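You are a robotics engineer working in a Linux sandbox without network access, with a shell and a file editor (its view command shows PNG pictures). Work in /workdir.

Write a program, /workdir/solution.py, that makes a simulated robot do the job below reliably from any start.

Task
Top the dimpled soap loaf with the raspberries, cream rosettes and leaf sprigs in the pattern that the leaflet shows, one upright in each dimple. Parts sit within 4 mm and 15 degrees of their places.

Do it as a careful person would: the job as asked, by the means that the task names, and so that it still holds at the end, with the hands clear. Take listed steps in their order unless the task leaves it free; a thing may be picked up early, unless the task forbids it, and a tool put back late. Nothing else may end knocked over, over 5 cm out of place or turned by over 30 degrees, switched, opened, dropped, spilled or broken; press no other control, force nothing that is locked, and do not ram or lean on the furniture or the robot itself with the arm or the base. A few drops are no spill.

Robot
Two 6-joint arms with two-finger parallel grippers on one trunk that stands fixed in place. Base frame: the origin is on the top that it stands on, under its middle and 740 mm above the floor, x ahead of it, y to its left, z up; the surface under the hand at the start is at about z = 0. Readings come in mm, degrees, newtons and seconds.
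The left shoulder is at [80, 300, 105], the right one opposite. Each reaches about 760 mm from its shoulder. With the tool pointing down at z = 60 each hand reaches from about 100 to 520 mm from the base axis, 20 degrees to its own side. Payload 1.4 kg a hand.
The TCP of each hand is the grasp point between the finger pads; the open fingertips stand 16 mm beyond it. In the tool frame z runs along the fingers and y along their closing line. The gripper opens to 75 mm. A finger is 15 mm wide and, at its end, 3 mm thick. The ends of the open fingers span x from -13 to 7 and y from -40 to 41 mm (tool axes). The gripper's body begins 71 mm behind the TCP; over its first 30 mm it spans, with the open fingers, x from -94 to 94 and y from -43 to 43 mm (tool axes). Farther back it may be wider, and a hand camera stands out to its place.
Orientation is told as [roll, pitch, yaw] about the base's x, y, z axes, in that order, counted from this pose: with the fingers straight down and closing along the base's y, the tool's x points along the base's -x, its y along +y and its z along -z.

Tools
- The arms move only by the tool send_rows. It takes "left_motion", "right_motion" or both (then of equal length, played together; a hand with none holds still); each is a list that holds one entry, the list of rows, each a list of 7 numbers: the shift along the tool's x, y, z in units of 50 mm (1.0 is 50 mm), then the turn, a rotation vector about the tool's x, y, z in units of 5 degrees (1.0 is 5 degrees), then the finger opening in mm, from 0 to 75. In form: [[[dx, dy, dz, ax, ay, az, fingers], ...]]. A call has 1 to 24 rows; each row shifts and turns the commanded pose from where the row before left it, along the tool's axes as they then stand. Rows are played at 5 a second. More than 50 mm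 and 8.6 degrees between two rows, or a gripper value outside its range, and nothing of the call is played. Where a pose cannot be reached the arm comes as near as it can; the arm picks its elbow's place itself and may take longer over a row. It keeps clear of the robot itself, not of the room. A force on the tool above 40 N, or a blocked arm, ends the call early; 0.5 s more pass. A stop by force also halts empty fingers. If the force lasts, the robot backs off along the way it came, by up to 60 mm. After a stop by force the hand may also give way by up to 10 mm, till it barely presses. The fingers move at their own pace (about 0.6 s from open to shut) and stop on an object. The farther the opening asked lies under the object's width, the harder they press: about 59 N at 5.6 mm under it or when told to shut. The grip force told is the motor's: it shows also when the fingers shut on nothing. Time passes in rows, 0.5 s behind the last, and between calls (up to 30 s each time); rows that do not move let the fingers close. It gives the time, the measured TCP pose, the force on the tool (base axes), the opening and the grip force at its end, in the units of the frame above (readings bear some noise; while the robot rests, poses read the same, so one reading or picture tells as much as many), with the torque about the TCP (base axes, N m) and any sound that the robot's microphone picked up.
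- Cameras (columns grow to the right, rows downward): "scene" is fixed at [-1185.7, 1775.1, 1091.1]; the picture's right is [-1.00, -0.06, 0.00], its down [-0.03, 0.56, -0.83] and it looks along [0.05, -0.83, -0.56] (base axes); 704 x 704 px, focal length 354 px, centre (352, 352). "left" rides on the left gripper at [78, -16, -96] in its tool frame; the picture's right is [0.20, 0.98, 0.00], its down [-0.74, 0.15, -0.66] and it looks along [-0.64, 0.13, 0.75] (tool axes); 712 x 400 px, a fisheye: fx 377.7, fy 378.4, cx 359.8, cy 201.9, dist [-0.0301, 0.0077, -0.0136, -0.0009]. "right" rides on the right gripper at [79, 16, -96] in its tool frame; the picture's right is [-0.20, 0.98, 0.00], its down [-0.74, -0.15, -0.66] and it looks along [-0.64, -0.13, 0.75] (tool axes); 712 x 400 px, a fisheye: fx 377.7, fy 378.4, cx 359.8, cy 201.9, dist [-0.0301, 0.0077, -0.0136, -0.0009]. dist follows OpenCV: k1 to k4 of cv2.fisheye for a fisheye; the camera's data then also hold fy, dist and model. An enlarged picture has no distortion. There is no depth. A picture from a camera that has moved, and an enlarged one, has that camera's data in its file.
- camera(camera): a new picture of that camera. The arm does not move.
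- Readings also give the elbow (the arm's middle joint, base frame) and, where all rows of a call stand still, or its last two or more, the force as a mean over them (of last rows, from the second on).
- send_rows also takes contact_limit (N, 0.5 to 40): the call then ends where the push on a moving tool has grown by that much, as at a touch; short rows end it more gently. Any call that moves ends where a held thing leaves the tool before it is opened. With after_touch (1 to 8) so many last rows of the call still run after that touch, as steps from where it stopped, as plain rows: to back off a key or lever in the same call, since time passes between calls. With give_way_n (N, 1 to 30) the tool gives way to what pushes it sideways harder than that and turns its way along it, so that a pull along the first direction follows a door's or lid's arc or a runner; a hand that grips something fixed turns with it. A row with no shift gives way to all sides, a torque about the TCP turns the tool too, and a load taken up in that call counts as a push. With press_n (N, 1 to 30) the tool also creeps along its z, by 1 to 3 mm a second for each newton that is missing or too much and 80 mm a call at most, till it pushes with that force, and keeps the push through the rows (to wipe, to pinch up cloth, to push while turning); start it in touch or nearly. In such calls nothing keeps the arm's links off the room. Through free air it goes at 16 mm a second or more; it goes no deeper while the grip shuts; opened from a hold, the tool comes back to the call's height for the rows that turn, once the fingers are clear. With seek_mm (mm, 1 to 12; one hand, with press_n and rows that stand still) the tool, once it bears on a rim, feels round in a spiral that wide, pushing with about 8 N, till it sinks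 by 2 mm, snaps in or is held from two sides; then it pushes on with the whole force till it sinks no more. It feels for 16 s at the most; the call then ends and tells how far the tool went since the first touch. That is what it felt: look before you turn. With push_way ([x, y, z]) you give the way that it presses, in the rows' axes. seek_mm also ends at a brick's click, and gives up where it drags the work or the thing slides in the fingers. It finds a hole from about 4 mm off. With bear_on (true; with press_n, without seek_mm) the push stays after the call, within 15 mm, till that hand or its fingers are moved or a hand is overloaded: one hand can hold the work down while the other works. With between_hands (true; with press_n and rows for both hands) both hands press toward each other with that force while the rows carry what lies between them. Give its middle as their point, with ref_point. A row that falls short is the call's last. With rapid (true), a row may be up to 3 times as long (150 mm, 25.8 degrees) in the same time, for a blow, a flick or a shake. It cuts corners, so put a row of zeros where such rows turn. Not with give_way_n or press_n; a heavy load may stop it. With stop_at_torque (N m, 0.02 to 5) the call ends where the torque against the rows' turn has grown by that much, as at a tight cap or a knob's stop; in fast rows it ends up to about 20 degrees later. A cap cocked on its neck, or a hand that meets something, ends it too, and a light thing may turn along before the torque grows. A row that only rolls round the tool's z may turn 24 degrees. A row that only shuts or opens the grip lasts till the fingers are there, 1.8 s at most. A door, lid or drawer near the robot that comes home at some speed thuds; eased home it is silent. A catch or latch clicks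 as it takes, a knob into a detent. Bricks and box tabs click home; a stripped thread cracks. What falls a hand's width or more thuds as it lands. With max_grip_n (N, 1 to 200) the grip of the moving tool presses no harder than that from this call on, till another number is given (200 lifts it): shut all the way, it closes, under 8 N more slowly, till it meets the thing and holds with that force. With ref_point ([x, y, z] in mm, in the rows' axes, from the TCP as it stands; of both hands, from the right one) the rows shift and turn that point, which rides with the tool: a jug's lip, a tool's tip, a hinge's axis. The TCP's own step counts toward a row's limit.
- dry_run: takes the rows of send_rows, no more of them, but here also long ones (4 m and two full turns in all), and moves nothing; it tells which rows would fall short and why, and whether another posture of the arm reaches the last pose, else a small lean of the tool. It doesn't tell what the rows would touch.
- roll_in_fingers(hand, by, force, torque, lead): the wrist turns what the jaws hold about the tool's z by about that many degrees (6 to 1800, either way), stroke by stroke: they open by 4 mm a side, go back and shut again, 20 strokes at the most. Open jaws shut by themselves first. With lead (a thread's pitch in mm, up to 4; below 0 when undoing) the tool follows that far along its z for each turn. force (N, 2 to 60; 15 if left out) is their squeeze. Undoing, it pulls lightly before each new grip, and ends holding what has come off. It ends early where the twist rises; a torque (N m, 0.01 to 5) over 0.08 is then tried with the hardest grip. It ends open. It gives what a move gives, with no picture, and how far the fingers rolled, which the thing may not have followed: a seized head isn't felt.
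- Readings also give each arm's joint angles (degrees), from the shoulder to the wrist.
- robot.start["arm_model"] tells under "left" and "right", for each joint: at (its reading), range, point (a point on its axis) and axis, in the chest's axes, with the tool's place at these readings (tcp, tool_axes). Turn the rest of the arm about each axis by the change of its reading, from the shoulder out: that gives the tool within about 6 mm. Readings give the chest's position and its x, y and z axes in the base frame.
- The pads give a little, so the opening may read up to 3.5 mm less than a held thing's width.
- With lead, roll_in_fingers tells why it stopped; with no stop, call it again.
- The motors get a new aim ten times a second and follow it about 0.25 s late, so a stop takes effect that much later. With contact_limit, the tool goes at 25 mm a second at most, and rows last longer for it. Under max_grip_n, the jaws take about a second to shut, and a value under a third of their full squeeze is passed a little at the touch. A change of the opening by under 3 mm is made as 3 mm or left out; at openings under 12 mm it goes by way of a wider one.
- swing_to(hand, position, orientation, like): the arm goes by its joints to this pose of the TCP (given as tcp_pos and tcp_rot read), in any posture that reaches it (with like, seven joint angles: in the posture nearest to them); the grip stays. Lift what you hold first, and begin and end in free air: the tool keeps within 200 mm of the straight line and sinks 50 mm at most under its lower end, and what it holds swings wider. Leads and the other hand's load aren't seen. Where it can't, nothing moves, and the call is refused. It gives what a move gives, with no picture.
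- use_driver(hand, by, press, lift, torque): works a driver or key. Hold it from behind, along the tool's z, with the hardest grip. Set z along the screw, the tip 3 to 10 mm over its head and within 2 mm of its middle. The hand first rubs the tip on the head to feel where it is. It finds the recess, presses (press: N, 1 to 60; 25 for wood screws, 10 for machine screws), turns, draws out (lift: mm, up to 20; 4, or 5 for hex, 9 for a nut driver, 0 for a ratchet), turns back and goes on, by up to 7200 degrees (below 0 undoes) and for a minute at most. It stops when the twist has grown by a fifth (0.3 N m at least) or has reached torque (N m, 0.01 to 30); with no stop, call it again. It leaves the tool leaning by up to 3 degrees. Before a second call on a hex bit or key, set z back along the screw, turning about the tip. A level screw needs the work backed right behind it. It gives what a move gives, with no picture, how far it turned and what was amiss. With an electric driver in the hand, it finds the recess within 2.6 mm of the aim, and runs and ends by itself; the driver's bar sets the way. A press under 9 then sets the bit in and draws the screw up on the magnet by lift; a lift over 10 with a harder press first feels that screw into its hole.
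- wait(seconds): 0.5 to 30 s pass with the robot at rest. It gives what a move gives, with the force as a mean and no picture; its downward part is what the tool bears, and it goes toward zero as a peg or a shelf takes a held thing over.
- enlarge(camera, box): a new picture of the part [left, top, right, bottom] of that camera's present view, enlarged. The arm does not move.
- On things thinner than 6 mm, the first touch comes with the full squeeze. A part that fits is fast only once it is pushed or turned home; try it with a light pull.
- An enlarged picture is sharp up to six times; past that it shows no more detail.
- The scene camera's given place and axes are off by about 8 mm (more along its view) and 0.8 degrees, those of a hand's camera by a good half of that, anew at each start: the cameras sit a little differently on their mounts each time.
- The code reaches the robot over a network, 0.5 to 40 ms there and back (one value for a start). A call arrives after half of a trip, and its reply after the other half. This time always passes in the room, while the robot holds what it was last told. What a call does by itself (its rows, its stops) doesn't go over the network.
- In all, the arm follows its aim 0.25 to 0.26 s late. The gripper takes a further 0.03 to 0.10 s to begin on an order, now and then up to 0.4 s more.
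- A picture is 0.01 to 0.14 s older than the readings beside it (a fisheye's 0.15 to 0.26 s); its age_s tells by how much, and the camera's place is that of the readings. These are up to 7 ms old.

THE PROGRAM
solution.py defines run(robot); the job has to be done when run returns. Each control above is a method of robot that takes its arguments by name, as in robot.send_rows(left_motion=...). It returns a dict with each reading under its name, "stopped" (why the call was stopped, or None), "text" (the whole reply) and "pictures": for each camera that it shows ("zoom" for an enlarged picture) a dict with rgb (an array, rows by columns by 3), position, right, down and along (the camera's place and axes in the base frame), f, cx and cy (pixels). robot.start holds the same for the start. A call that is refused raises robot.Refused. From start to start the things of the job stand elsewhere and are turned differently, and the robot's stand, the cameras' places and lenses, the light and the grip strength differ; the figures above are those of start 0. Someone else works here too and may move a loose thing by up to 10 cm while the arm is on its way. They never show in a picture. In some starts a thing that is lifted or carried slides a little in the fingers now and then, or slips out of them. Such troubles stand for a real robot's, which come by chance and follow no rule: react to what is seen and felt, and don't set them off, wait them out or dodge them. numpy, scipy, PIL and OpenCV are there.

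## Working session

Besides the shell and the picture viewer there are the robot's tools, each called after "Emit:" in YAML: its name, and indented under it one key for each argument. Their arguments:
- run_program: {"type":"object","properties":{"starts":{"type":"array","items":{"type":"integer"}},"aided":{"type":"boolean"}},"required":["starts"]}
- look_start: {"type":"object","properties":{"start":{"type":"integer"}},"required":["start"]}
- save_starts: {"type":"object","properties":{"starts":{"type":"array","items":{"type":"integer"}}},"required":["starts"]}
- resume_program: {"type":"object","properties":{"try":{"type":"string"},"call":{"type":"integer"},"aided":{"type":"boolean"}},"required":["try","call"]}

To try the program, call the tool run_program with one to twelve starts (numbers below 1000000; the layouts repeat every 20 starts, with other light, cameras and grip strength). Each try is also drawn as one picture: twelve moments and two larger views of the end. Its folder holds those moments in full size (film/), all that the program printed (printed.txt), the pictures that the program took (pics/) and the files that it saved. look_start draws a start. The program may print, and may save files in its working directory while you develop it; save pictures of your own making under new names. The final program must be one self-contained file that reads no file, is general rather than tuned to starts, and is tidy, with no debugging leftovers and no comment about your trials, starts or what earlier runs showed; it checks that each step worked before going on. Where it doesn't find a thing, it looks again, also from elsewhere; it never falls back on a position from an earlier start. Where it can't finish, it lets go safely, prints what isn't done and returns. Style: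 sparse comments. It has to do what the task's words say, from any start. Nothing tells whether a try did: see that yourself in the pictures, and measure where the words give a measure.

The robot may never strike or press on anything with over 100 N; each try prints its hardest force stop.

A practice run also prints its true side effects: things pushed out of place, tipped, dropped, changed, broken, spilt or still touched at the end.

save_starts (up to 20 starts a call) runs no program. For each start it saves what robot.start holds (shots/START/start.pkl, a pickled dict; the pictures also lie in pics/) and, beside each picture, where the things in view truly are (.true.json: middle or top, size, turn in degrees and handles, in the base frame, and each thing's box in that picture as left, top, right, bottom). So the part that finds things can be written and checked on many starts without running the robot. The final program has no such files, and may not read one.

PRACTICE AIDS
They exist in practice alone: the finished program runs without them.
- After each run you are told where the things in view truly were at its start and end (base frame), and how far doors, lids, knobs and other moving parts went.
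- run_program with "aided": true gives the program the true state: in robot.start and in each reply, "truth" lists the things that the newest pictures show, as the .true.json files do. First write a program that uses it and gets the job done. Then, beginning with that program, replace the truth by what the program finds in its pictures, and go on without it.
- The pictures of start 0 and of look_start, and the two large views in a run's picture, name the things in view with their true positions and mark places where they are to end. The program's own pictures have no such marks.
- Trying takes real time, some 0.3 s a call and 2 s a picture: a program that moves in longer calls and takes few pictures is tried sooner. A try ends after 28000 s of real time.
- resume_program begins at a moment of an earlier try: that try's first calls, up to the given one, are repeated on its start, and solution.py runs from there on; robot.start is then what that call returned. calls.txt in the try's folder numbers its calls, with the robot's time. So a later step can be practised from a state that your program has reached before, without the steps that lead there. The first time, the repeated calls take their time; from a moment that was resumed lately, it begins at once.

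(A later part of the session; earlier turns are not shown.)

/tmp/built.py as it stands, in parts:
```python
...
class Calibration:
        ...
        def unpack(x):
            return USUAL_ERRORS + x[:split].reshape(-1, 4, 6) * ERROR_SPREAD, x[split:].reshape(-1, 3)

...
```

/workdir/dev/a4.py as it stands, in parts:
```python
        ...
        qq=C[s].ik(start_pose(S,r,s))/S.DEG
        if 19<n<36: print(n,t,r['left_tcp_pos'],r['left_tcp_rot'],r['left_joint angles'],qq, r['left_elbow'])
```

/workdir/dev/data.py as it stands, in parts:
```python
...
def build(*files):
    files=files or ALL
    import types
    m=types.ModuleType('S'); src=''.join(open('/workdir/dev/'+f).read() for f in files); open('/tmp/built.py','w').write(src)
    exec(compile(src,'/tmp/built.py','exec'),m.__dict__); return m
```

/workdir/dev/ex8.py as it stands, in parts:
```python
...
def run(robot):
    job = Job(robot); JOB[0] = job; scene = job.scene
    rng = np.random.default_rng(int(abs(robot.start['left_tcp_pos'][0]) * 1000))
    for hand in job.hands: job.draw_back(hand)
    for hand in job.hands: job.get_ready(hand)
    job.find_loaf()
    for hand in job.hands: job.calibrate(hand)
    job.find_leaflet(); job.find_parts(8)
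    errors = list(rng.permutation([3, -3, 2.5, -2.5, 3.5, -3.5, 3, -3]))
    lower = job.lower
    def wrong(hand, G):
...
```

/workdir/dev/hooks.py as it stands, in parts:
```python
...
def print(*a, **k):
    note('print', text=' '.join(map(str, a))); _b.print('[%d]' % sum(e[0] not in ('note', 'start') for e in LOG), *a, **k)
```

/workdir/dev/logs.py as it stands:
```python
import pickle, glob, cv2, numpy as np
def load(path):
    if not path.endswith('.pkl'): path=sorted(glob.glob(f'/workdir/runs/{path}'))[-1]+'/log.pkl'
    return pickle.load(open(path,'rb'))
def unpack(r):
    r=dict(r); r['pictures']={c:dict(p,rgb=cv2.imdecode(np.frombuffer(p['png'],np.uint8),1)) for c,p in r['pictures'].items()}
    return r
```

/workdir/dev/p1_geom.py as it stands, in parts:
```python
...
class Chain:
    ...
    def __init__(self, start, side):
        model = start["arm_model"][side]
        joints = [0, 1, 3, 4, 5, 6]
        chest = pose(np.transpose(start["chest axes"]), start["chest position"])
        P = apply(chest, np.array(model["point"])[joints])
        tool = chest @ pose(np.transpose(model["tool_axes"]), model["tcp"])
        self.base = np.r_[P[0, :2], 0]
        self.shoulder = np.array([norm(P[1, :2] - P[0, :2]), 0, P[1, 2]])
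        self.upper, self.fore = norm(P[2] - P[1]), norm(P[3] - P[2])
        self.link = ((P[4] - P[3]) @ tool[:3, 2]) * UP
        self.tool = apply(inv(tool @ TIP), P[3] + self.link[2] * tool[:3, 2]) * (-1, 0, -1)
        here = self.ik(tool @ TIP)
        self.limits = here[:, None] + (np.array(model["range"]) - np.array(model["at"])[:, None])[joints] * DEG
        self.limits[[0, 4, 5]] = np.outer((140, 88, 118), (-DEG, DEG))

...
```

```bash
cd /workdir/dev; python - <<'E'
from lib import *
S=build()
L=load('../runs/021_start86/log.pkl'); n=0
for t,kw,r in L:
    if t not in('note','start'):
        n+=1
        if 668<=n<=672:
            print(n,len(list(kw.values())[0][0]),r['time_s'],r['left_tcp_pos'],r['left_tcp_rot'],r['left_joint angles'],r['left_ft_force'],r['stopped']); print('   ',r['text'][:600].split('time_s')[0].replace('\n',' | '))
            print('   ',np.round(list(kw.values())[0][0][:2],3).tolist())
print([ (j['at'],j['range']) for j in unpack(L[0][2])['arm_model']['left']['joints']] if 'joints' in L[0][2]['arm_model']['left'] else L[0][2]['arm_model']['left'].keys())
E
sed -n 84,161p p1_geom.py
```

```text
668 16 1177.6 [226.6, 403.7, 166.0] [0.1, -19.3, 25.2] [-32.3, -23.7, 0.0, 113.5, 71.1, 87.7, -6.8] [0.5, 0.0, -1.2] None
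    
    [[-0.005, 0.003, -0.082, 0.008, 0.02, 0.011, 26.9], [-0.001, 0.001, -0.025, 0.002, 0.006, 0.003, 26.9]]
669 16 1181.4 [278.2, -61.4, 116.3] [-7.9, 15.6, 13.5] [47.1, 39.0, 0.0, 58.7, 83.0, 72.6, 61.5] [-0.7, 0.9, -0.2] None
    
    [[-0.164, -0.272, 0.006, 0.332, 0.182, 0.047, 29.0], [-0.278, -0.57, 0.026, 0.594, 0.415, 0.093, 29.0]]
670 20 1183.5 [279.8, -62.7, 115.8] [-8.1, 15.7, 13.5] [46.9, 39.4, 0.0, 58.2, 83.0, 72.4, 61.4] [-4.5, 3.2, -3.3] None
    
    [[0.031, -0.012, -0.176, 0.003, 0.027, -0.028, 29.0], [0.022, -0.008, -0.125, 0.003, 0.019, -0.02, 29.0]]
671 7 1185.7 [279.4, -63.7, 117.3] [-8.4, 15.8, 13.4] [47.0, 39.3, 0.0, 58.0, 83.0, 72.2, 61.5] [-0.3, -0.1, -1.1] None
    
    [[0.033, -0.013, -0.181, 0.004, 0.027, -0.028, 29.0], [0.024, -0.009, -0.129, 0.003, 0.019, -0.02, 29.0]]
672 20 1187.9 [279.4, -63.7, 118.8] [-8.7, 15.8, 13.4] [46.9, 39.2, 0.0, 58.0, 83.0, 72.0, 61.5] [4.8, -4.7, 1.1] None
    
    [[0.029, -0.012, -0.166, 0.003, 0.027, -0.029, 29.0], [0.021, -0.009, -0.119, 0.002, 0.019, -0.021, 29.0]]
dict_keys(['at', 'range', 'point', 'axis', 'slides', 'tcp', 'tool_axes'])
    return shift(0, 0, dz) @ T


def circle(n):
    a = np.arange(n) * 2 * np.pi / n
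    return np.c_[np.cos(a), np.sin(a), np.zeros(n)]


def grid(xs, ys, zs):
    return np.stack(np.meshgrid(xs, ys, zs, indexing="ij"), -1).reshape(-1, 3).astype(float)


TIP = shift(0, 0, 16)


class Chain:
    """Closed-form kinematics: base yaw, three pitch joints, wrist swing, tool roll."""

    def __init__(self, start, side):
        model = start["arm_model"][side]
        joints = [0, 1, 3, 4, 5, 6]
        chest = pose(np.transpose(start["chest axes"]), start["chest position"])
        P = apply(chest, np.array(model["point"])[joints])
        tool = chest @ pose(np.transpose(model["tool_axes"]), model["tcp"])
        self.base = np.r_[P[0, :2], 0]
        self.shoulder = np.array([norm(P[1, :2] - P[0, :2]), 0, P[1, 2]])
        self.upper, self.fore = norm(P[2] - P[1]), norm(P[3] - P[2])
        self.link = ((P[4] - P[3]) @ tool[:3, 2]) * UP
        self.tool = apply(inv(tool @ TIP), P[3] + self.link[2] * tool[:3, 2]) * (-1, 0, -1)
        here = self.ik(tool @ TIP)
        self.limits = here[:, None] + (np.array(model["range"]) - np.array(model["at"])[:, None])[joints] * DEG
        self.limits[[0, 4, 5]] = np.outer((140, 88, 118), (-DEG, DEG))

    def frames(self, q):
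        """The frame after each joint, and last the fingertips."""
        q = np.asarray(q)
        steps = [(self.base, 2), (self.shoulder, 1), (self.upper * UP, 1), (self.fore * UP, 1),
                 (self.link, 0), (0 * UP, 2)]
        T, out = np.eye(4), []
        for j, (offset, axis) in enumerate(steps):
            T = T @ pose(p=offset) @ turn(axis, q[..., j])
            out.append(T)
        return np.stack(out + [T @ pose(p=self.tool)], -3)

    def fk(self, q):
        return self.frames(q)[..., 6, :, :]

    def ik(self, T):
        """Joint angles; the elbow is straight where the pose is too far."""
        w = T[..., :3, 3] - T[..., :3, :3] @ self.tool - self.base
        yaw = np.arctan2(w[..., 1], w[..., 0])
        M = turn(2, -yaw) @ T
        pitch = np.arctan2(M[..., 0, 2], M[..., 2, 2]) % (2 * np.pi)
        link = turn(1, pitch)[..., :3, :3] @ self.link
        x = norm(w[..., :2]) - link[..., 0] - self.shoulder[0]
        z = w[..., 2] - link[..., 2] - self.shoulder[2]
        c = (x * x + z * z - self.upper ** 2 - self.fore ** 2) / (2 * self.upper * self.fore)
        elbow = np.arccos(np.clip(c, -1, 1))
        lean = np.arctan2(x, z) - np.arctan2(self.fore * np.sin(elbow), self.upper + self.fore * np.cos(elbow))
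        return np.stack([yaw, lean, elbow, pitch - lean - elbow, -np.arcsin(np.clip(M[..., 1, 2], -1, 1)),
                         np.arctan2(M[..., 1, 0], M[..., 1, 1])], -1)

    def gravity(self, q):
        """Rough torque of the links' weight on each joint (N m)."""
        F = self.frames(q)
        P = F[:, :3, 3]
        centres = np.r_[(P[1:4] + P[2:5]) / 2, [P[5], (P[5] + P[6]) / 2]]
        torque = np.zeros(6)
        for j, axis in zip(range(1, 5), (1, 1, 1, 0)):
            arms = np.cross(F[j, :3, axis], centres[j - 1:] - P[j])[:, 2]
            torque[j] = -9.81e-3 * arms @ np.array([1.5, 1.0, 0.45, 0.4, 0.7])[j - 1:]
        return torque

    def slack(self, q):
        """The least distance from a joint's stop or a singular posture, in degrees."""
        low = self.limits[:, 0] + np.array([0, 30, 28, 0, 10, 0]) * DEG
        high = self.limits[:, 1] - np.array([0, 10, 25, 0, 10, 0]) * DEG
        return np.minimum(q - low, high - q).min(-1) / DEG
```

```bash
cd /workdir/dev; ls; wc -l p*.py; cat mk.sh
```

```text
a1.py
a2.py
a3.py
a4.py
a5.py
a6.py
a7.py
b1.py
b2.py
c1.py
c10.py
c2.py
c3.py
c4.py
c5.py
c6.py
c7.py
c8.py
c9.py
cam.py
d1.py
d2.py
data.py
e1.py
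e2.py
ex1.py
ex10.py
ex11.py
ex12.py
ex13.py
ex14.py
ex2.py
ex3.py
ex4.py
ex5.py
ex6.py
ex7.py
ex8.py
ex9.py
ex_common.py
f1.py
f2.py
f3.py
final.py
fing.pkl
fing.py
fing2.py
g0.py
g1.py
g2.py
g3.py
g4.py
g5.py
h1.py
h2.py
hooks.py
i1.py
i2.py
i3.py
i4.py
i5.py
insp.py
k1.py
k2.py
k3.py
k4.py
kin.py
lay.py
lib.py
loaf1.py
logs.py
m0.py
m1.py
m2.py
m3.py
m4.py
m5.py
m6.py
mb.py
mk.sh
mock.py
mounts.pkl
n1.py
n2.py
n3.py
n4.py
n5.py
n6.py
nom.pkl
old
p1_geom.py
p2_camera.py
p3_track.py
p4_calib.py
p5_parts.py
p6_hand.py
p7_job.py
p8_plan.py
p9_job.py
pv.py
rec.py
replay.py
rows.npy
s1.py
sub.py
t1.py
t10.py
t11.py
t12.py
t13.py
t14.py
t15.py
t16.py
t2.py
t3.py
t4.py
t5.py
t6.py
t7.py
t8.py
t9.py
view.py
w1.py
w2.py
w3.py
x.py
y1.py
y2.py
z1.py
z2.py
  161 p1_geom.py
   65 p2_camera.py
  263 p3_track.py
   81 p4_calib.py
  172 p5_parts.py
  267 p6_hand.py
  366 p7_job.py
  189 p8_plan.py
  309 p9_job.py
   14 pv.py
 1887 total
#!/bin/bash
cd /workdir/dev
cat p1_geom.py p2_camera.py p3_track.py p4_calib.py p5_parts.py p6_hand.py p7_job.py p8_plan.py p9_job.py > final.py
if [ "$1" = final ]; then cp final.py ../solution.py; else cat final.py $1 rec.py hooks.py > ../solution.py; fi
```

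```bash
cd /workdir/dev; cat p1_geom.py p7_job.py
```

```text
"""Tops the soap loaf with raspberries, rosettes and leaf sprigs as the leaflet shows.

Lengths are in mm. A hand's pose is that of its tool axes at the middle of the fingertips.
"""
from collections import Counter, namedtuple
from contextlib import suppress
from functools import partial
from itertools import product

import cv2
import numpy as np
from scipy import ndimage
from scipy.optimize import least_squares
from scipy.spatial.transform import Rotation

DEG = np.pi / 180
UP = np.array([0.0, 0.0, 1.0])
DOWN = np.diag([-1.0, 1.0, -1.0, 1.0])


# ---------------------------------------------------------------- geometry

def pose(R=np.eye(3), p=(0, 0, 0)):
    T = np.eye(4)
    T[:3, :3], T[:3, 3] = R, p
    return T


def shift(x, y, z):
    return pose(p=(x, y, z))


def turn(axis, angle):
    """Rotations about x, y or z (0, 1, 2), one for each angle."""
    T = np.zeros(np.shape(angle) + (4, 4)) + np.eye(4)
    i, j = (axis + 1) % 3, (axis + 2) % 3
    T[..., i, i] = T[..., j, j] = np.cos(angle)
    T[..., j, i] = np.sin(angle)
    T[..., i, j] = -np.sin(angle)
    return T


def twist(x):
    return pose(cv2.Rodrigues(np.array(x[3:], float))[0], x[:3])


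def untwist(T):
    return np.concatenate([T[..., :3, 3], Rotation.from_matrix(T[..., :3, :3]).as_rotvec()], -1)


inv = np.linalg.inv


def apply(T, X):
    return np.asarray(X, float) @ T[:3, :3].T + T[:3, 3]


def norm(v):
    return np.linalg.norm(v, axis=-1)


def unit(v):
    return v / (norm(v)[..., None] + 1e-12)


def flat(xy_yaw):
    T = turn(2, np.asarray(xy_yaw)[..., 2])
    T[..., :2, 3] = np.asarray(xy_yaw)[..., :2]
    return T


def stand_of(T):
    return np.r_[T[:2, 3], np.arctan2(T[1, 0], T[0, 0])]


def grasp_pose(p, yaw, tilt):
    """Fingertips at p, heading yaw, the fingers pointing forward of straight down by tilt."""
    T = turn(2, yaw) @ turn(1, -np.asarray(tilt)) @ DOWN
    T[..., :3, 3] = p
    return T


def raised(T, dz):
    return shift(0, 0, dz) @ T


def circle(n):
    a = np.arange(n) * 2 * np.pi / n
    return np.c_[np.cos(a), np.sin(a), np.zeros(n)]


def grid(xs, ys, zs):
    return np.stack(np.meshgrid(xs, ys, zs, indexing="ij"), -1).reshape(-1, 3).astype(float)


TIP = shift(0, 0, 16)


class Chain:
    """Closed-form kinematics: base yaw, three pitch joints, wrist swing, tool roll."""

    def __init__(self, start, side):
        model = start["arm_model"][side]
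        joints = [0, 1, 3, 4, 5, 6]
        chest = pose(np.transpose(start["chest axes"]), start["chest position"])
        P = apply(chest, np.array(model["point"])[joints])
        tool = chest @ pose(np.transpose(model["tool_axes"]), model["tcp"])
        self.base = np.r_[P[0, :2], 0]
        self.shoulder = np.array([norm(P[1, :2] - P[0, :2]), 0, P[1, 2]])
        self.upper, self.fore = norm(P[2] - P[1]), norm(P[3] - P[2])
        self.link = ((P[4] - P[3]) @ tool[:3, 2]) * UP
        self.tool = apply(inv(tool @ TIP), P[3] + self.link[2] * tool[:3, 2]) * (-1, 0, -1)
        here = self.ik(tool @ TIP)
        self.limits = here[:, None] + (np.array(model["range"]) - np.array(model["at"])[:, None])[joints] * DEG
        self.limits[[0, 4, 5]] = np.outer((140, 88, 118), (-DEG, DEG))

    def frames(self, q):
        """The frame after each joint, and last the fingertips."""
        q = np.asarray(q)
        steps = [(self.base, 2), (self.shoulder, 1), (self.upper * UP, 1), (self.fore * UP, 1),
                 (self.link, 0), (0 * UP, 2)]
        T, out = np.eye(4), []
        for j, (offset, axis) in enumerate(steps):
            T = T @ pose(p=offset) @ turn(axis, q[..., j])
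            out.append(T)
        return np.stack(out + [T @ pose(p=self.tool)], -3)

    def fk(self, q):
        return self.frames(q)[..., 6, :, :]

    def ik(self, T):
        """Joint angles; the elbow is straight where the pose is too far."""
        w = T[..., :3, 3] - T[..., :3, :3] @ self.tool - self.base
        yaw = np.arctan2(w[..., 1], w[..., 0])
        M = turn(2, -yaw) @ T
        pitch = np.arctan2(M[..., 0, 2], M[..., 2, 2]) % (2 * np.pi)
        link = turn(1, pitch)[..., :3, :3] @ self.link
        x = norm(w[..., :2]) - link[..., 0] - self.shoulder[0]
        z = w[..., 2] - link[..., 2] - self.shoulder[2]
        c = (x * x + z * z - self.upper ** 2 - self.fore ** 2) / (2 * self.upper * self.fore)
        elbow = np.arccos(np.clip(c, -1, 1))
        lean = np.arctan2(x, z) - np.arctan2(self.fore * np.sin(elbow), self.upper + self.fore * np.cos(elbow))
        return np.stack([yaw, lean, elbow, pitch - lean - elbow, -np.arcsin(np.clip(M[..., 1, 2], -1, 1)),
                         np.arctan2(M[..., 1, 0], M[..., 1, 1])], -1)

    def gravity(self, q):
        """Rough torque of the links' weight on each joint (N m)."""
        F = self.frames(q)
        P = F[:, :3, 3]
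        centres = np.r_[(P[1:4] + P[2:5]) / 2, [P[5], (P[5] + P[6]) / 2]]
        torque = np.zeros(6)
        for j, axis in zip(range(1, 5), (1, 1, 1, 0)):
            arms = np.cross(F[j, :3, axis], centres[j - 1:] - P[j])[:, 2]
            torque[j] = -9.81e-3 * arms @ np.array([1.5, 1.0, 0.45, 0.4, 0.7])[j - 1:]
        return torque

    def slack(self, q):
        """The least distance from a joint's stop or a singular posture, in degrees."""
        low = self.limits[:, 0] + np.array([0, 30, 28, 0, 10, 0]) * DEG
        high = self.limits[:, 1] - np.array([0, 10, 25, 0, 10, 0]) * DEG
        return np.minimum(q - low, high - q).min(-1) / DEG


# ---------------------------------------------------------------- getting about

CARRY_Z = 120
OPEN, AJAR, WIDE = 29, 36, 75


class Mover:
    def __init__(self, robot):
        self.hands = []
        self.hands += [Hand(robot, side, self.hands) for side in ("left", "right")]
        self.scene = Scene(self.hands)
        random = np.random.default_rng(0).uniform((-90, -35, 30, -20, -55, -112), (90, 50, 130, 98, 55, 112), (12000, 6)) * DEG
        self.postures = {}
        for hand in self.hands:
            T = hand.chain.fk(random)
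            useful = (T[:, 2, 3] > 130) & (T[:, 0, 3] > 100) & (np.abs(T[:, 1, 3]) < 470) & (T[:, 2, 2] < -0.45)
            self.postures[hand] = random[useful & (hand.chain.slack(random) > 7)]

    def margin(self, hand):
        return 11 if hand.sightings > 4 else 22

    def above(self, hand, T):
        """The pose straight above, as near carrying height as the arm gets."""
        poses = np.array([raised(T, dz) for dz in np.arange(max(CARRY_Z - T[2, 3], 0), -0.1, -6)])
        return poses[np.argmax(hand.slack(hand.angles_for(poses)) > 1)]

    def rise(self, hand):
        """The way up to carrying height, as a list that is empty if the hand is there."""
        T = self.above(hand, hand.pose)
        return [T] if T[2, 3] > hand.pose[2, 3] + 4 and hand.slack(hand.angles_for(T)) > 0 else []

    def route(self, hand, goal, detours=1500):
        """Clear waypoints from where the hand is to these joint angles, or None."""
        def clear(a, b):
            gaps = self.scene.gap(hand, np.linspace(a, b, 24))
            return gaps.min() >= min(self.margin(hand), gaps[0] - 1, gaps[-1] - 1)

        rise = self.rise(hand)
        start = hand.angles_for(rise[0]) if rise else hand.angles
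        if clear(start, goal):
            return rise + [goal]
        arches = (start + goal) / 2 + np.outer([4, 8, 14, 22], (0, -DEG, 0, 0, 0, 0))
        vias = self.postures[hand]
        vias = np.r_[arches, vias[np.argsort(norm(vias - start) + norm(vias - goal))[:detours]]]
        for via in vias[(self.scene.gap(hand, vias) > self.margin(hand)) & (hand.slack(vias) > 2)]:
            if clear(start, via) and clear(via, goal):
                return rise + [via, goal]
        return None

    def travel(self, hand, goal):
        way = self.route(hand, hand.angles_for(goal))
        if way is None:
            raise Mishap(f"the {hand.side} hand finds no clear way")
        hand.move(*way)

    def park(self, hand):
        if np.abs(hand.angles - hand.home).max() > 8 * DEG:
            self.travel(hand, hand.chain.fk(hand.home))

    def employ(self, hand):
        for other in self.hands:
            if other is not hand:
                self.park(other)


# ---------------------------------------------------------------- looking

def side_view(k):
    """The k-th of a series of slanting directions that go all round."""
    return unit(UP + 0.8 * turn(2, 2.4 * k)[:3, 0])


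class Watcher(Mover):
    def __init__(self, robot):
        super().__init__(robot)
        self.calibration = Calibration(self.hands)
        self.visited = {hand: np.zeros((0, 6)) for hand in self.hands}
        self.loss, self.searched, self.wary = None, True, False

    def draw_back(self, hand):
        p = hand.pose[:3, 3]
        hand.move(grasp_pose((min(p[0] - 60, 290), p[1], max(p[2], 135)), 0, 12 * DEG), hand.home)

    def get_ready(self, hand):
        """Measures where the camera sits behind its fingers, and its colour cast."""
        for attempt in range(4):
            hand.move(hand.angles_for(grasp_pose(hand.chain.base + (190, 0, 145), (25 * attempt - 30) * DEG * hand.sign, 12 * DEG)))
            pictures = []
            for opening in (18, 45, WIDE):
                hand.grip(opening)
                pictures.append(hand.look())
            fit = fit_fingers(pictures)
            if fit.share() > 0.65:
                hand.camera.mount = inv(fit.T) @ hand.camera.mount
                hand.camera.cast += white_balance(pictures[-1])
                hand.ready = True
                return self.park(hand)
        raise Mishap(f"the {hand.side} camera doesn't make out its fingers")

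    def quality(self, camera, free, eyes, spots, face=UP, distance=320):
        """How well each spot is seen from each of these camera poses, from 0 to 1."""
        V = spots - eyes[:, None, :3, 3]
        seen = np.minimum(sample(free, camera.project(V @ eyes[:, :3, :3])) / 25, 1)
        steep = np.clip((-unit(V) @ face - 0.45) / 0.4, 0, 1)
        near = np.clip(2 - norm(V) / distance, 0, 1)
        if not self.scene.loaf.lost:
            for z in (45, RIM_Z):
                crossing = spots + V * ((z - spots[:, 2]) / np.minimum(V[..., 2], -1))[..., None]
                seen *= (box_gap(apply(inv(self.scene.loaf.T), crossing), OUTER, 100) > 10) | (spots[:, 2] > 40)
        return seen * steep * near

    def sight(self, hand, picture, landmark):
        """Whether the picture shows the landmark where it was or where it has been moved to."""
        scene, before, add = self.scene, landmark.T, partial(self.calibration.add, hand, picture, landmark)
        robot, tall = scene.robot_bodies(hand), scene.tall_bodies()
        screens = robot if landmark is scene.loaf else robot + tall
        riders = [p for p in scene.parts() if landmark.under(p.middle) and p.on_loaf == (landmark is scene.loaf)]

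        def fit_at(guess, doubt):
            bodies = [apply(guess @ inv(before), part.body()) for part in riders]
            return landmark.fit(picture, picture.free(screens + bodies), guess, doubt)

        def fits():
            if not landmark.lost and hand.sightings > 3:
                spots = apply(before, grid(*np.outer(landmark.half, np.linspace(-1, 1, 7)), [landmark.top]))
                free = picture.free(screens)
                if np.mean(sample(free, picture.project(spots)) > 3) > 0.15 and norm(spots - picture.eye[:3, 3]).min() < 400:
                    for doubt in (3, 7) if landmark is scene.loaf else (3,):
                        yield fit_at(before, doubt), False
                if landmark.glimpse is None and np.mean(self.quality(hand.camera, free, picture.eye[None], spots) > 0.1) < 0.2:
                    return
            for guess in landmark.guesses(picture, picture.free(screens + tall[:not scene.card.lost])):
                fit = fit_at(landmark.nearest_turn(guess), 20)
                if before is not None:
                    yield fit, False
                yield fit, True

        if not any(fit is not None and add(fit.T, fit.information, new) for fit, new in fits()):
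            return False
        for part in scene.loose:
            if part in riders:
                part.T = landmark.T @ inv(before) @ part.T
            elif landmark in scene.trays and landmark.under(part.middle):
                part.T = raised(part.T, TRAY_Z)
        return True

    def look(self, hand, at=None):
        """A picture that knows which landmarks it shows; the nearest of them sets the hand's pose.

        When looking at a point on a landmark, only that one counts.
        """
        picture, scene = hand.look(), self.scene
        landmarks = [scene.loaf] + scene.trays * (hand.sightings > 3 and not scene.card.lost)
        landmarks = [m for m in landmarks if at is not None and m.under(at)] or landmarks
        landmarks.sort(key=lambda m: -np.inf if m.lost else -box_gap(apply(inv(m.T), picture.hand[:3, 3]), m.half, m.top))
        picture.shows = [landmark for landmark in landmarks if self.sight(hand, picture, landmark)]
        if scene.card.lost and hand.sightings > 2:
            stand, scene.pattern, glimpse = read_leaflet(picture)
            scene.card.glimpse = scene.card.glimpse if glimpse is None else glimpse
            if stand is not None:
                self.calibration.add(hand, picture, scene.card, stand, np.zeros((6, 6)), True)
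        return picture

    def facing(self, hand, X):
        """Postures that have a point near the middle of the picture."""
        out = X - hand.chain.base
        yaws = np.arctan2(out[1], out[0]) + np.arange(-105, 106, 15) * DEG
        yaw, tilt, z = grid(yaws, np.arange(-16, 21, 9) * DEG, (min(X[2] + 92, 130), 150)).T
        T = grasp_pose(X, yaw, tilt)
        back = T[:, :3, :3] @ (0.25, 0, -1)
        T[:, :3, 3] += back * ((z - X[2]) / back[:, 2])[:, None]
        angles = hand.angles_for(T)
        return angles[hand.slack(angles) > 3]

    def survey(self, spots, wanted, distance=320, face=UP, hands=None, variety=0.5, at=None):
        """Takes the picture that shows most of the wanted spots, and lowers the wish for those.

        A point to look at is brought into the picture's middle where the arms allow.
        """
        choices = []
        for hand in hands or [h for h in self.hands if h.held is None]:
            postures = self.postures[hand] if at is None else np.r_[self.postures[hand], self.facing(hand, at)]
            free = cv2.distanceTransform(1 - hand.camera.blind(WIDE), cv2.DIST_L2, 3)
            merit = self.quality(hand.camera, free, hand.chain.fk(postures) @ hand.camera.mount, spots, face, distance) @ wanted
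            visits = np.exp(-norm(postures[:, None] - self.visited[hand][-20:]) ** 2 / 0.6).sum(1)
            merit *= variety ** visits * (1 - 0.04 * norm(postures - hand.angles))
            merit[len(self.postures[hand]):] *= 12
            choices += [(merit[i], hand, postures[i]) for i in np.argsort(-merit)[:600]]
        for _, hand, goal in sorted(choices, key=lambda choice: -choice[0]):
            if self.scene.gap(hand, goal, WIDE) > self.margin(hand) + 10 and hand.slack(goal) > 3:
                self.employ(hand)
                hand.opening = hand.opening if self.rise(hand) else WIDE
                way = self.route(hand, goal, 25)
                if way:
                    break
        else:
            raise Mishap("there is no place to look from")
        self.visited[hand] = np.r_[self.visited[hand], [goal]]
        hand.move(*way)
        if hand.opening != WIDE:
            hand.grip(WIDE)
        picture = self.look(hand, at)
        wanted *= 1 - 0.85 * self.quality(hand.camera, picture.free(), picture.eye[None], spots, face, distance)[0]
        return hand, picture

    def table_spots(self, z):
        """Places all over the table, with a weight that is highest ahead of the robot."""
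        spots = grid(np.arange(60, 661, 50), np.arange(-525, 526, 50), [z])
        return spots, np.exp(-((spots[:, 0] - 270) / 280) ** 2 - (spots[:, 1] / 600) ** 2)

    def find_loaf(self):
        spots, wanted = self.table_spots(SOAP_Z)
        wanted *= np.exp(-(spots[:, 1] / 250) ** 2)
        for _ in range(12):
            if not self.scene.loaf.lost:
                return
            self.survey(spots, wanted, 380)
        raise Mishap("the loaf is not to be seen")

    def calibrate(self, hand):
        """Looks at the loaf from all sorts of postures."""
        for k in range(16):
            if hand.sightings >= 8:
                return
            spots = apply(self.scene.loaf.T, grid((-160, -80, 0, 80, 160), (-45, 45), [SOAP_Z]))
            self.survey(spots, np.ones(len(spots)), (300, 190)[k % 2], hands=[hand], variety=0.25)
        raise Mishap(f"the {hand.side} camera doesn't make out the loaf")

    def find_leaflet(self):
        spots = grid((450, 550), np.arange(-400, 401, 50), (100, 200))
        card, wanted = self.scene.card, np.ones(len(spots))
        for k in range(14):
            if not card.lost:
                return
            if card.glimpse is None or k % 3 == 2:
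                self.survey(spots, wanted, 450, unit(np.array([-2, 0, 1])))
            else:
                ahead = unit(card.glimpse * (1, 1, 0))
                across = np.outer(np.arange(-200, 201, 50), np.cross(UP, ahead))
                field = np.concatenate([card.glimpse + across + k * (0.5 * ahead + UP) for k in (-55, 0, 55)])
                self.survey(field, np.ones(len(field)), 400, unit(UP - 2 * ahead))
        raise Mishap("the leaflet can't be read")

    def view(self, picture, middle, screens=()):
        """The picture, and what of it is free of these screens and of the parts in front of a part with this middle."""
        eye = picture.eye[:3, 3]
        nearer = [p.body() for p in self.scene.parts() if 15 < norm(p.middle - middle) < 70 and norm(p.middle - eye) < norm(middle - eye)]
        return picture, picture.free([*screens, *nearer])

    def locate(self, picture, part, screens=()):
        """The fit of a part's outline near where it is thought to be, and the share of the outline that it met."""
        fit = fit_part([self.view(picture, part.middle, screens)], part.kind, part.T)
        return (part.T, 0) if fit is None else (fit.T, fit.share(least=35 if screens else 15))

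    def missing(self):
        """The kinds of which fewer parts are known than the pattern needs."""
        known = [part.kind for part in self.scene.parts()] + [hand.held.kind for hand in self.hands if hand.held]
        return [kind for kind in range(3) if known.count(kind) < self.scene.pattern.count(kind)]

    def note_loss(self, X):
        self.loss, self.searched, self.wary = X, False, True

    def forget(self, part):
        self.scene.loose.remove(part)
        self.note_loss(part.middle)

    def note_spot(self, picture, free, screens, kind, X):
        """Takes what is spotted at X for a known part or for a new one."""
        scene, floor = self.scene, self.scene.floor(X)
        X = picture.hit(picture.project(X), floor + 10)
        part = Part(kind, shift(*centre_on(self.view(picture, X, screens), kind, X, floor)[:2], floor), self.wary)
        part.T, share = self.locate(picture, part, screens)
        same = [p for p in scene.parts() if min(norm(p.middle - X), norm(p.middle - part.middle)) < 17]
        if same:
            if share > 0.55 and not same[0].examined and norm(X - picture.eye[:3, 3]) < 300:
                same[0].kind, same[0].T = kind, part.T
            return
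        in_sight, sought = np.mean(sample(free, picture.project(X + 12 * circle(12))) > 2), self.wary and kind in self.missing()
        if in_sight == 1 and (sought or share > 0.65) or sought and in_sight > 0.6 and share > (0.45, 0.68, 0.45)[kind]:
            scene.loose.append(part)

    def note_parts(self, hand, picture):
        """Brings the list of loose parts up to date. The loaf is searched only after something went wrong."""
        scene = self.scene
        robot = scene.robot_bodies(hand)
        screens = robot + scene.tall_bodies()
        free = picture.free(screens)
        for part in [p for p in scene.loose if not p.on_loaf]:
            seen = self.quality(hand.camera, free, picture.eye[None], part.middle[None])[0, 0] > 0.6
            if seen and not could_be(part.kind, core_tone(picture, free, part.T)):
                self.forget(part)
        for kind, X in spot_parts(picture, free, TRAY_Z):
            if scene.fixed_gap(X + 10 * UP) > 5:
                self.note_spot(picture, free, screens, kind, X)
        for tray in (tray for tray in scene.trays if tray not in picture.shows):
            others = [p.middle for p in scene.loose if not p.on_loaf and not tray.under(p.middle)]
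            if borne := [X for X in others if tray.bears(picture, free, X)]:
                tray.glimpse = np.mean(borne, 0)
        if self.wary and self.missing() and scene.loaf in picture.shows:
            stars = [apply(scene.loaf.T, star + grid((-9, 9), (-9, 9), (0, 10))) for star in STARS]
            others = stars + [part.body() for part in scene.parts() if part.on_loaf]
            for kind, X in spot_parts(picture, picture.free(robot + others), SOAP_Z):
                if kind in self.missing() and box_gap(apply(inv(scene.loaf.T), X), INNER, 200) < -4:
                    self.note_spot(picture, picture.free(robot), robot + stars, kind, X)

    def fit_attitudes(self, view, part):
        """Score and pose of a part as standing and as lying in each direction. One on its head counts as lying."""
        picture, X = view[0], centre_on(view, part.kind, part.middle, self.scene.floor(part.middle))
        for T in attitudes(X, self.scene.floor(X), 12):
            fit = fit_part([view], part.kind, T, (4, 4, 3))
            if fit is None or upright(T) and on_its_head(picture, part.kind, fit.T):
                yield 0, T
            else:
                seen = apply(fit.T, 10 * UP)
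                yield fit.score() + 0.015 * upright(T), shift(*picture.hit(picture.project(seen), apply(T, 10 * UP)[2]) - seen) @ fit.T

    def examine(self, part):
        """Looks at a part from several sides to tell whether it stands or lies; forgets it if it isn't there."""
        scene, views, rows, scores = self.scene, [], [], np.zeros(2)
        for k in range(7):
            spots = part.middle + 12 * circle(8)
            hand, picture = self.survey(spots, np.ones(8), 170, side_view(k), at=part.middle)
            if self.quality(hand.camera, picture.free(scene.robot_bodies(hand)), picture.eye[None], spots, UP, 200).mean() > 0.3:
                views.append(self.view(picture, part.middle))
                rows.append(list(self.fit_attitudes(views[-1], part)))
                scores = np.mean([[score for score, _ in row] for row in rows], 0)
            if len(rows) > 2 and (scores.max() < 0.2 or scores.max() > 0.4 and abs(scores[0] - scores[1:].max()) > 0.04):
                break
        part.suspect, part.examined = False, part.examined + 1
        if scores.max() > 0.3:
            weights, poses = zip(*(row[scores.argmax()] for row in rows))
            middle = np.average([apply(T, 10 * UP) for T in poses], 0, np.power(weights, 4))
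            part.T = poses[np.argmax(weights)]
            part.T = shift(*middle - part.middle) @ part.T
            if part.kind == LEAF and not upright(part.T) and sum(leafiness(*view, T) for view, T in zip(views, poses)) < 0:
                centre = shift(*apply(part.T, 12 * UP))
                part.T = centre @ turn(2, np.pi) @ inv(centre) @ part.T
        if scores.max() <= 0.3 or any(norm(p.middle - part.middle) < 12 for p in scene.parts() if p is not part):
            self.forget(part)

    def examine_suspects(self):
        for part in [p for p in self.scene.loose if p.suspect]:
            self.examine(part)

    def find_parts(self, looks, near=None):
        """Searches the table and the loaf, or what is near a point, till no part is missing."""
        spots, wanted = self.table_spots(12)
        spots[[self.scene.loaf.under(spot) for spot in spots], 2] = SOAP_Z + 10
        if near is not None:
            wanted = np.exp(-(norm((spots - near)[:, :2]) / 90) ** 2)
        for _ in range(looks):
            if self.missing():
                self.note_parts(*self.survey(spots, wanted, 320 if near is None else 240))
                self.examine_suspects()
        self.find_trays()

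    def find_trays(self):
        """Looks round the parts that seem to stand on a tray which isn't known to be there."""
        for tray in (tray for tray in self.scene.trays if tray.glimpse is not None):
            spots, wanted = tray.glimpse + 100 * circle(12), np.ones(12)
            for _ in range(6):
                if tray.glimpse is not None:
                    self.note_parts(*self.survey(spots, wanted, 260))
            tray.glimpse = None
```

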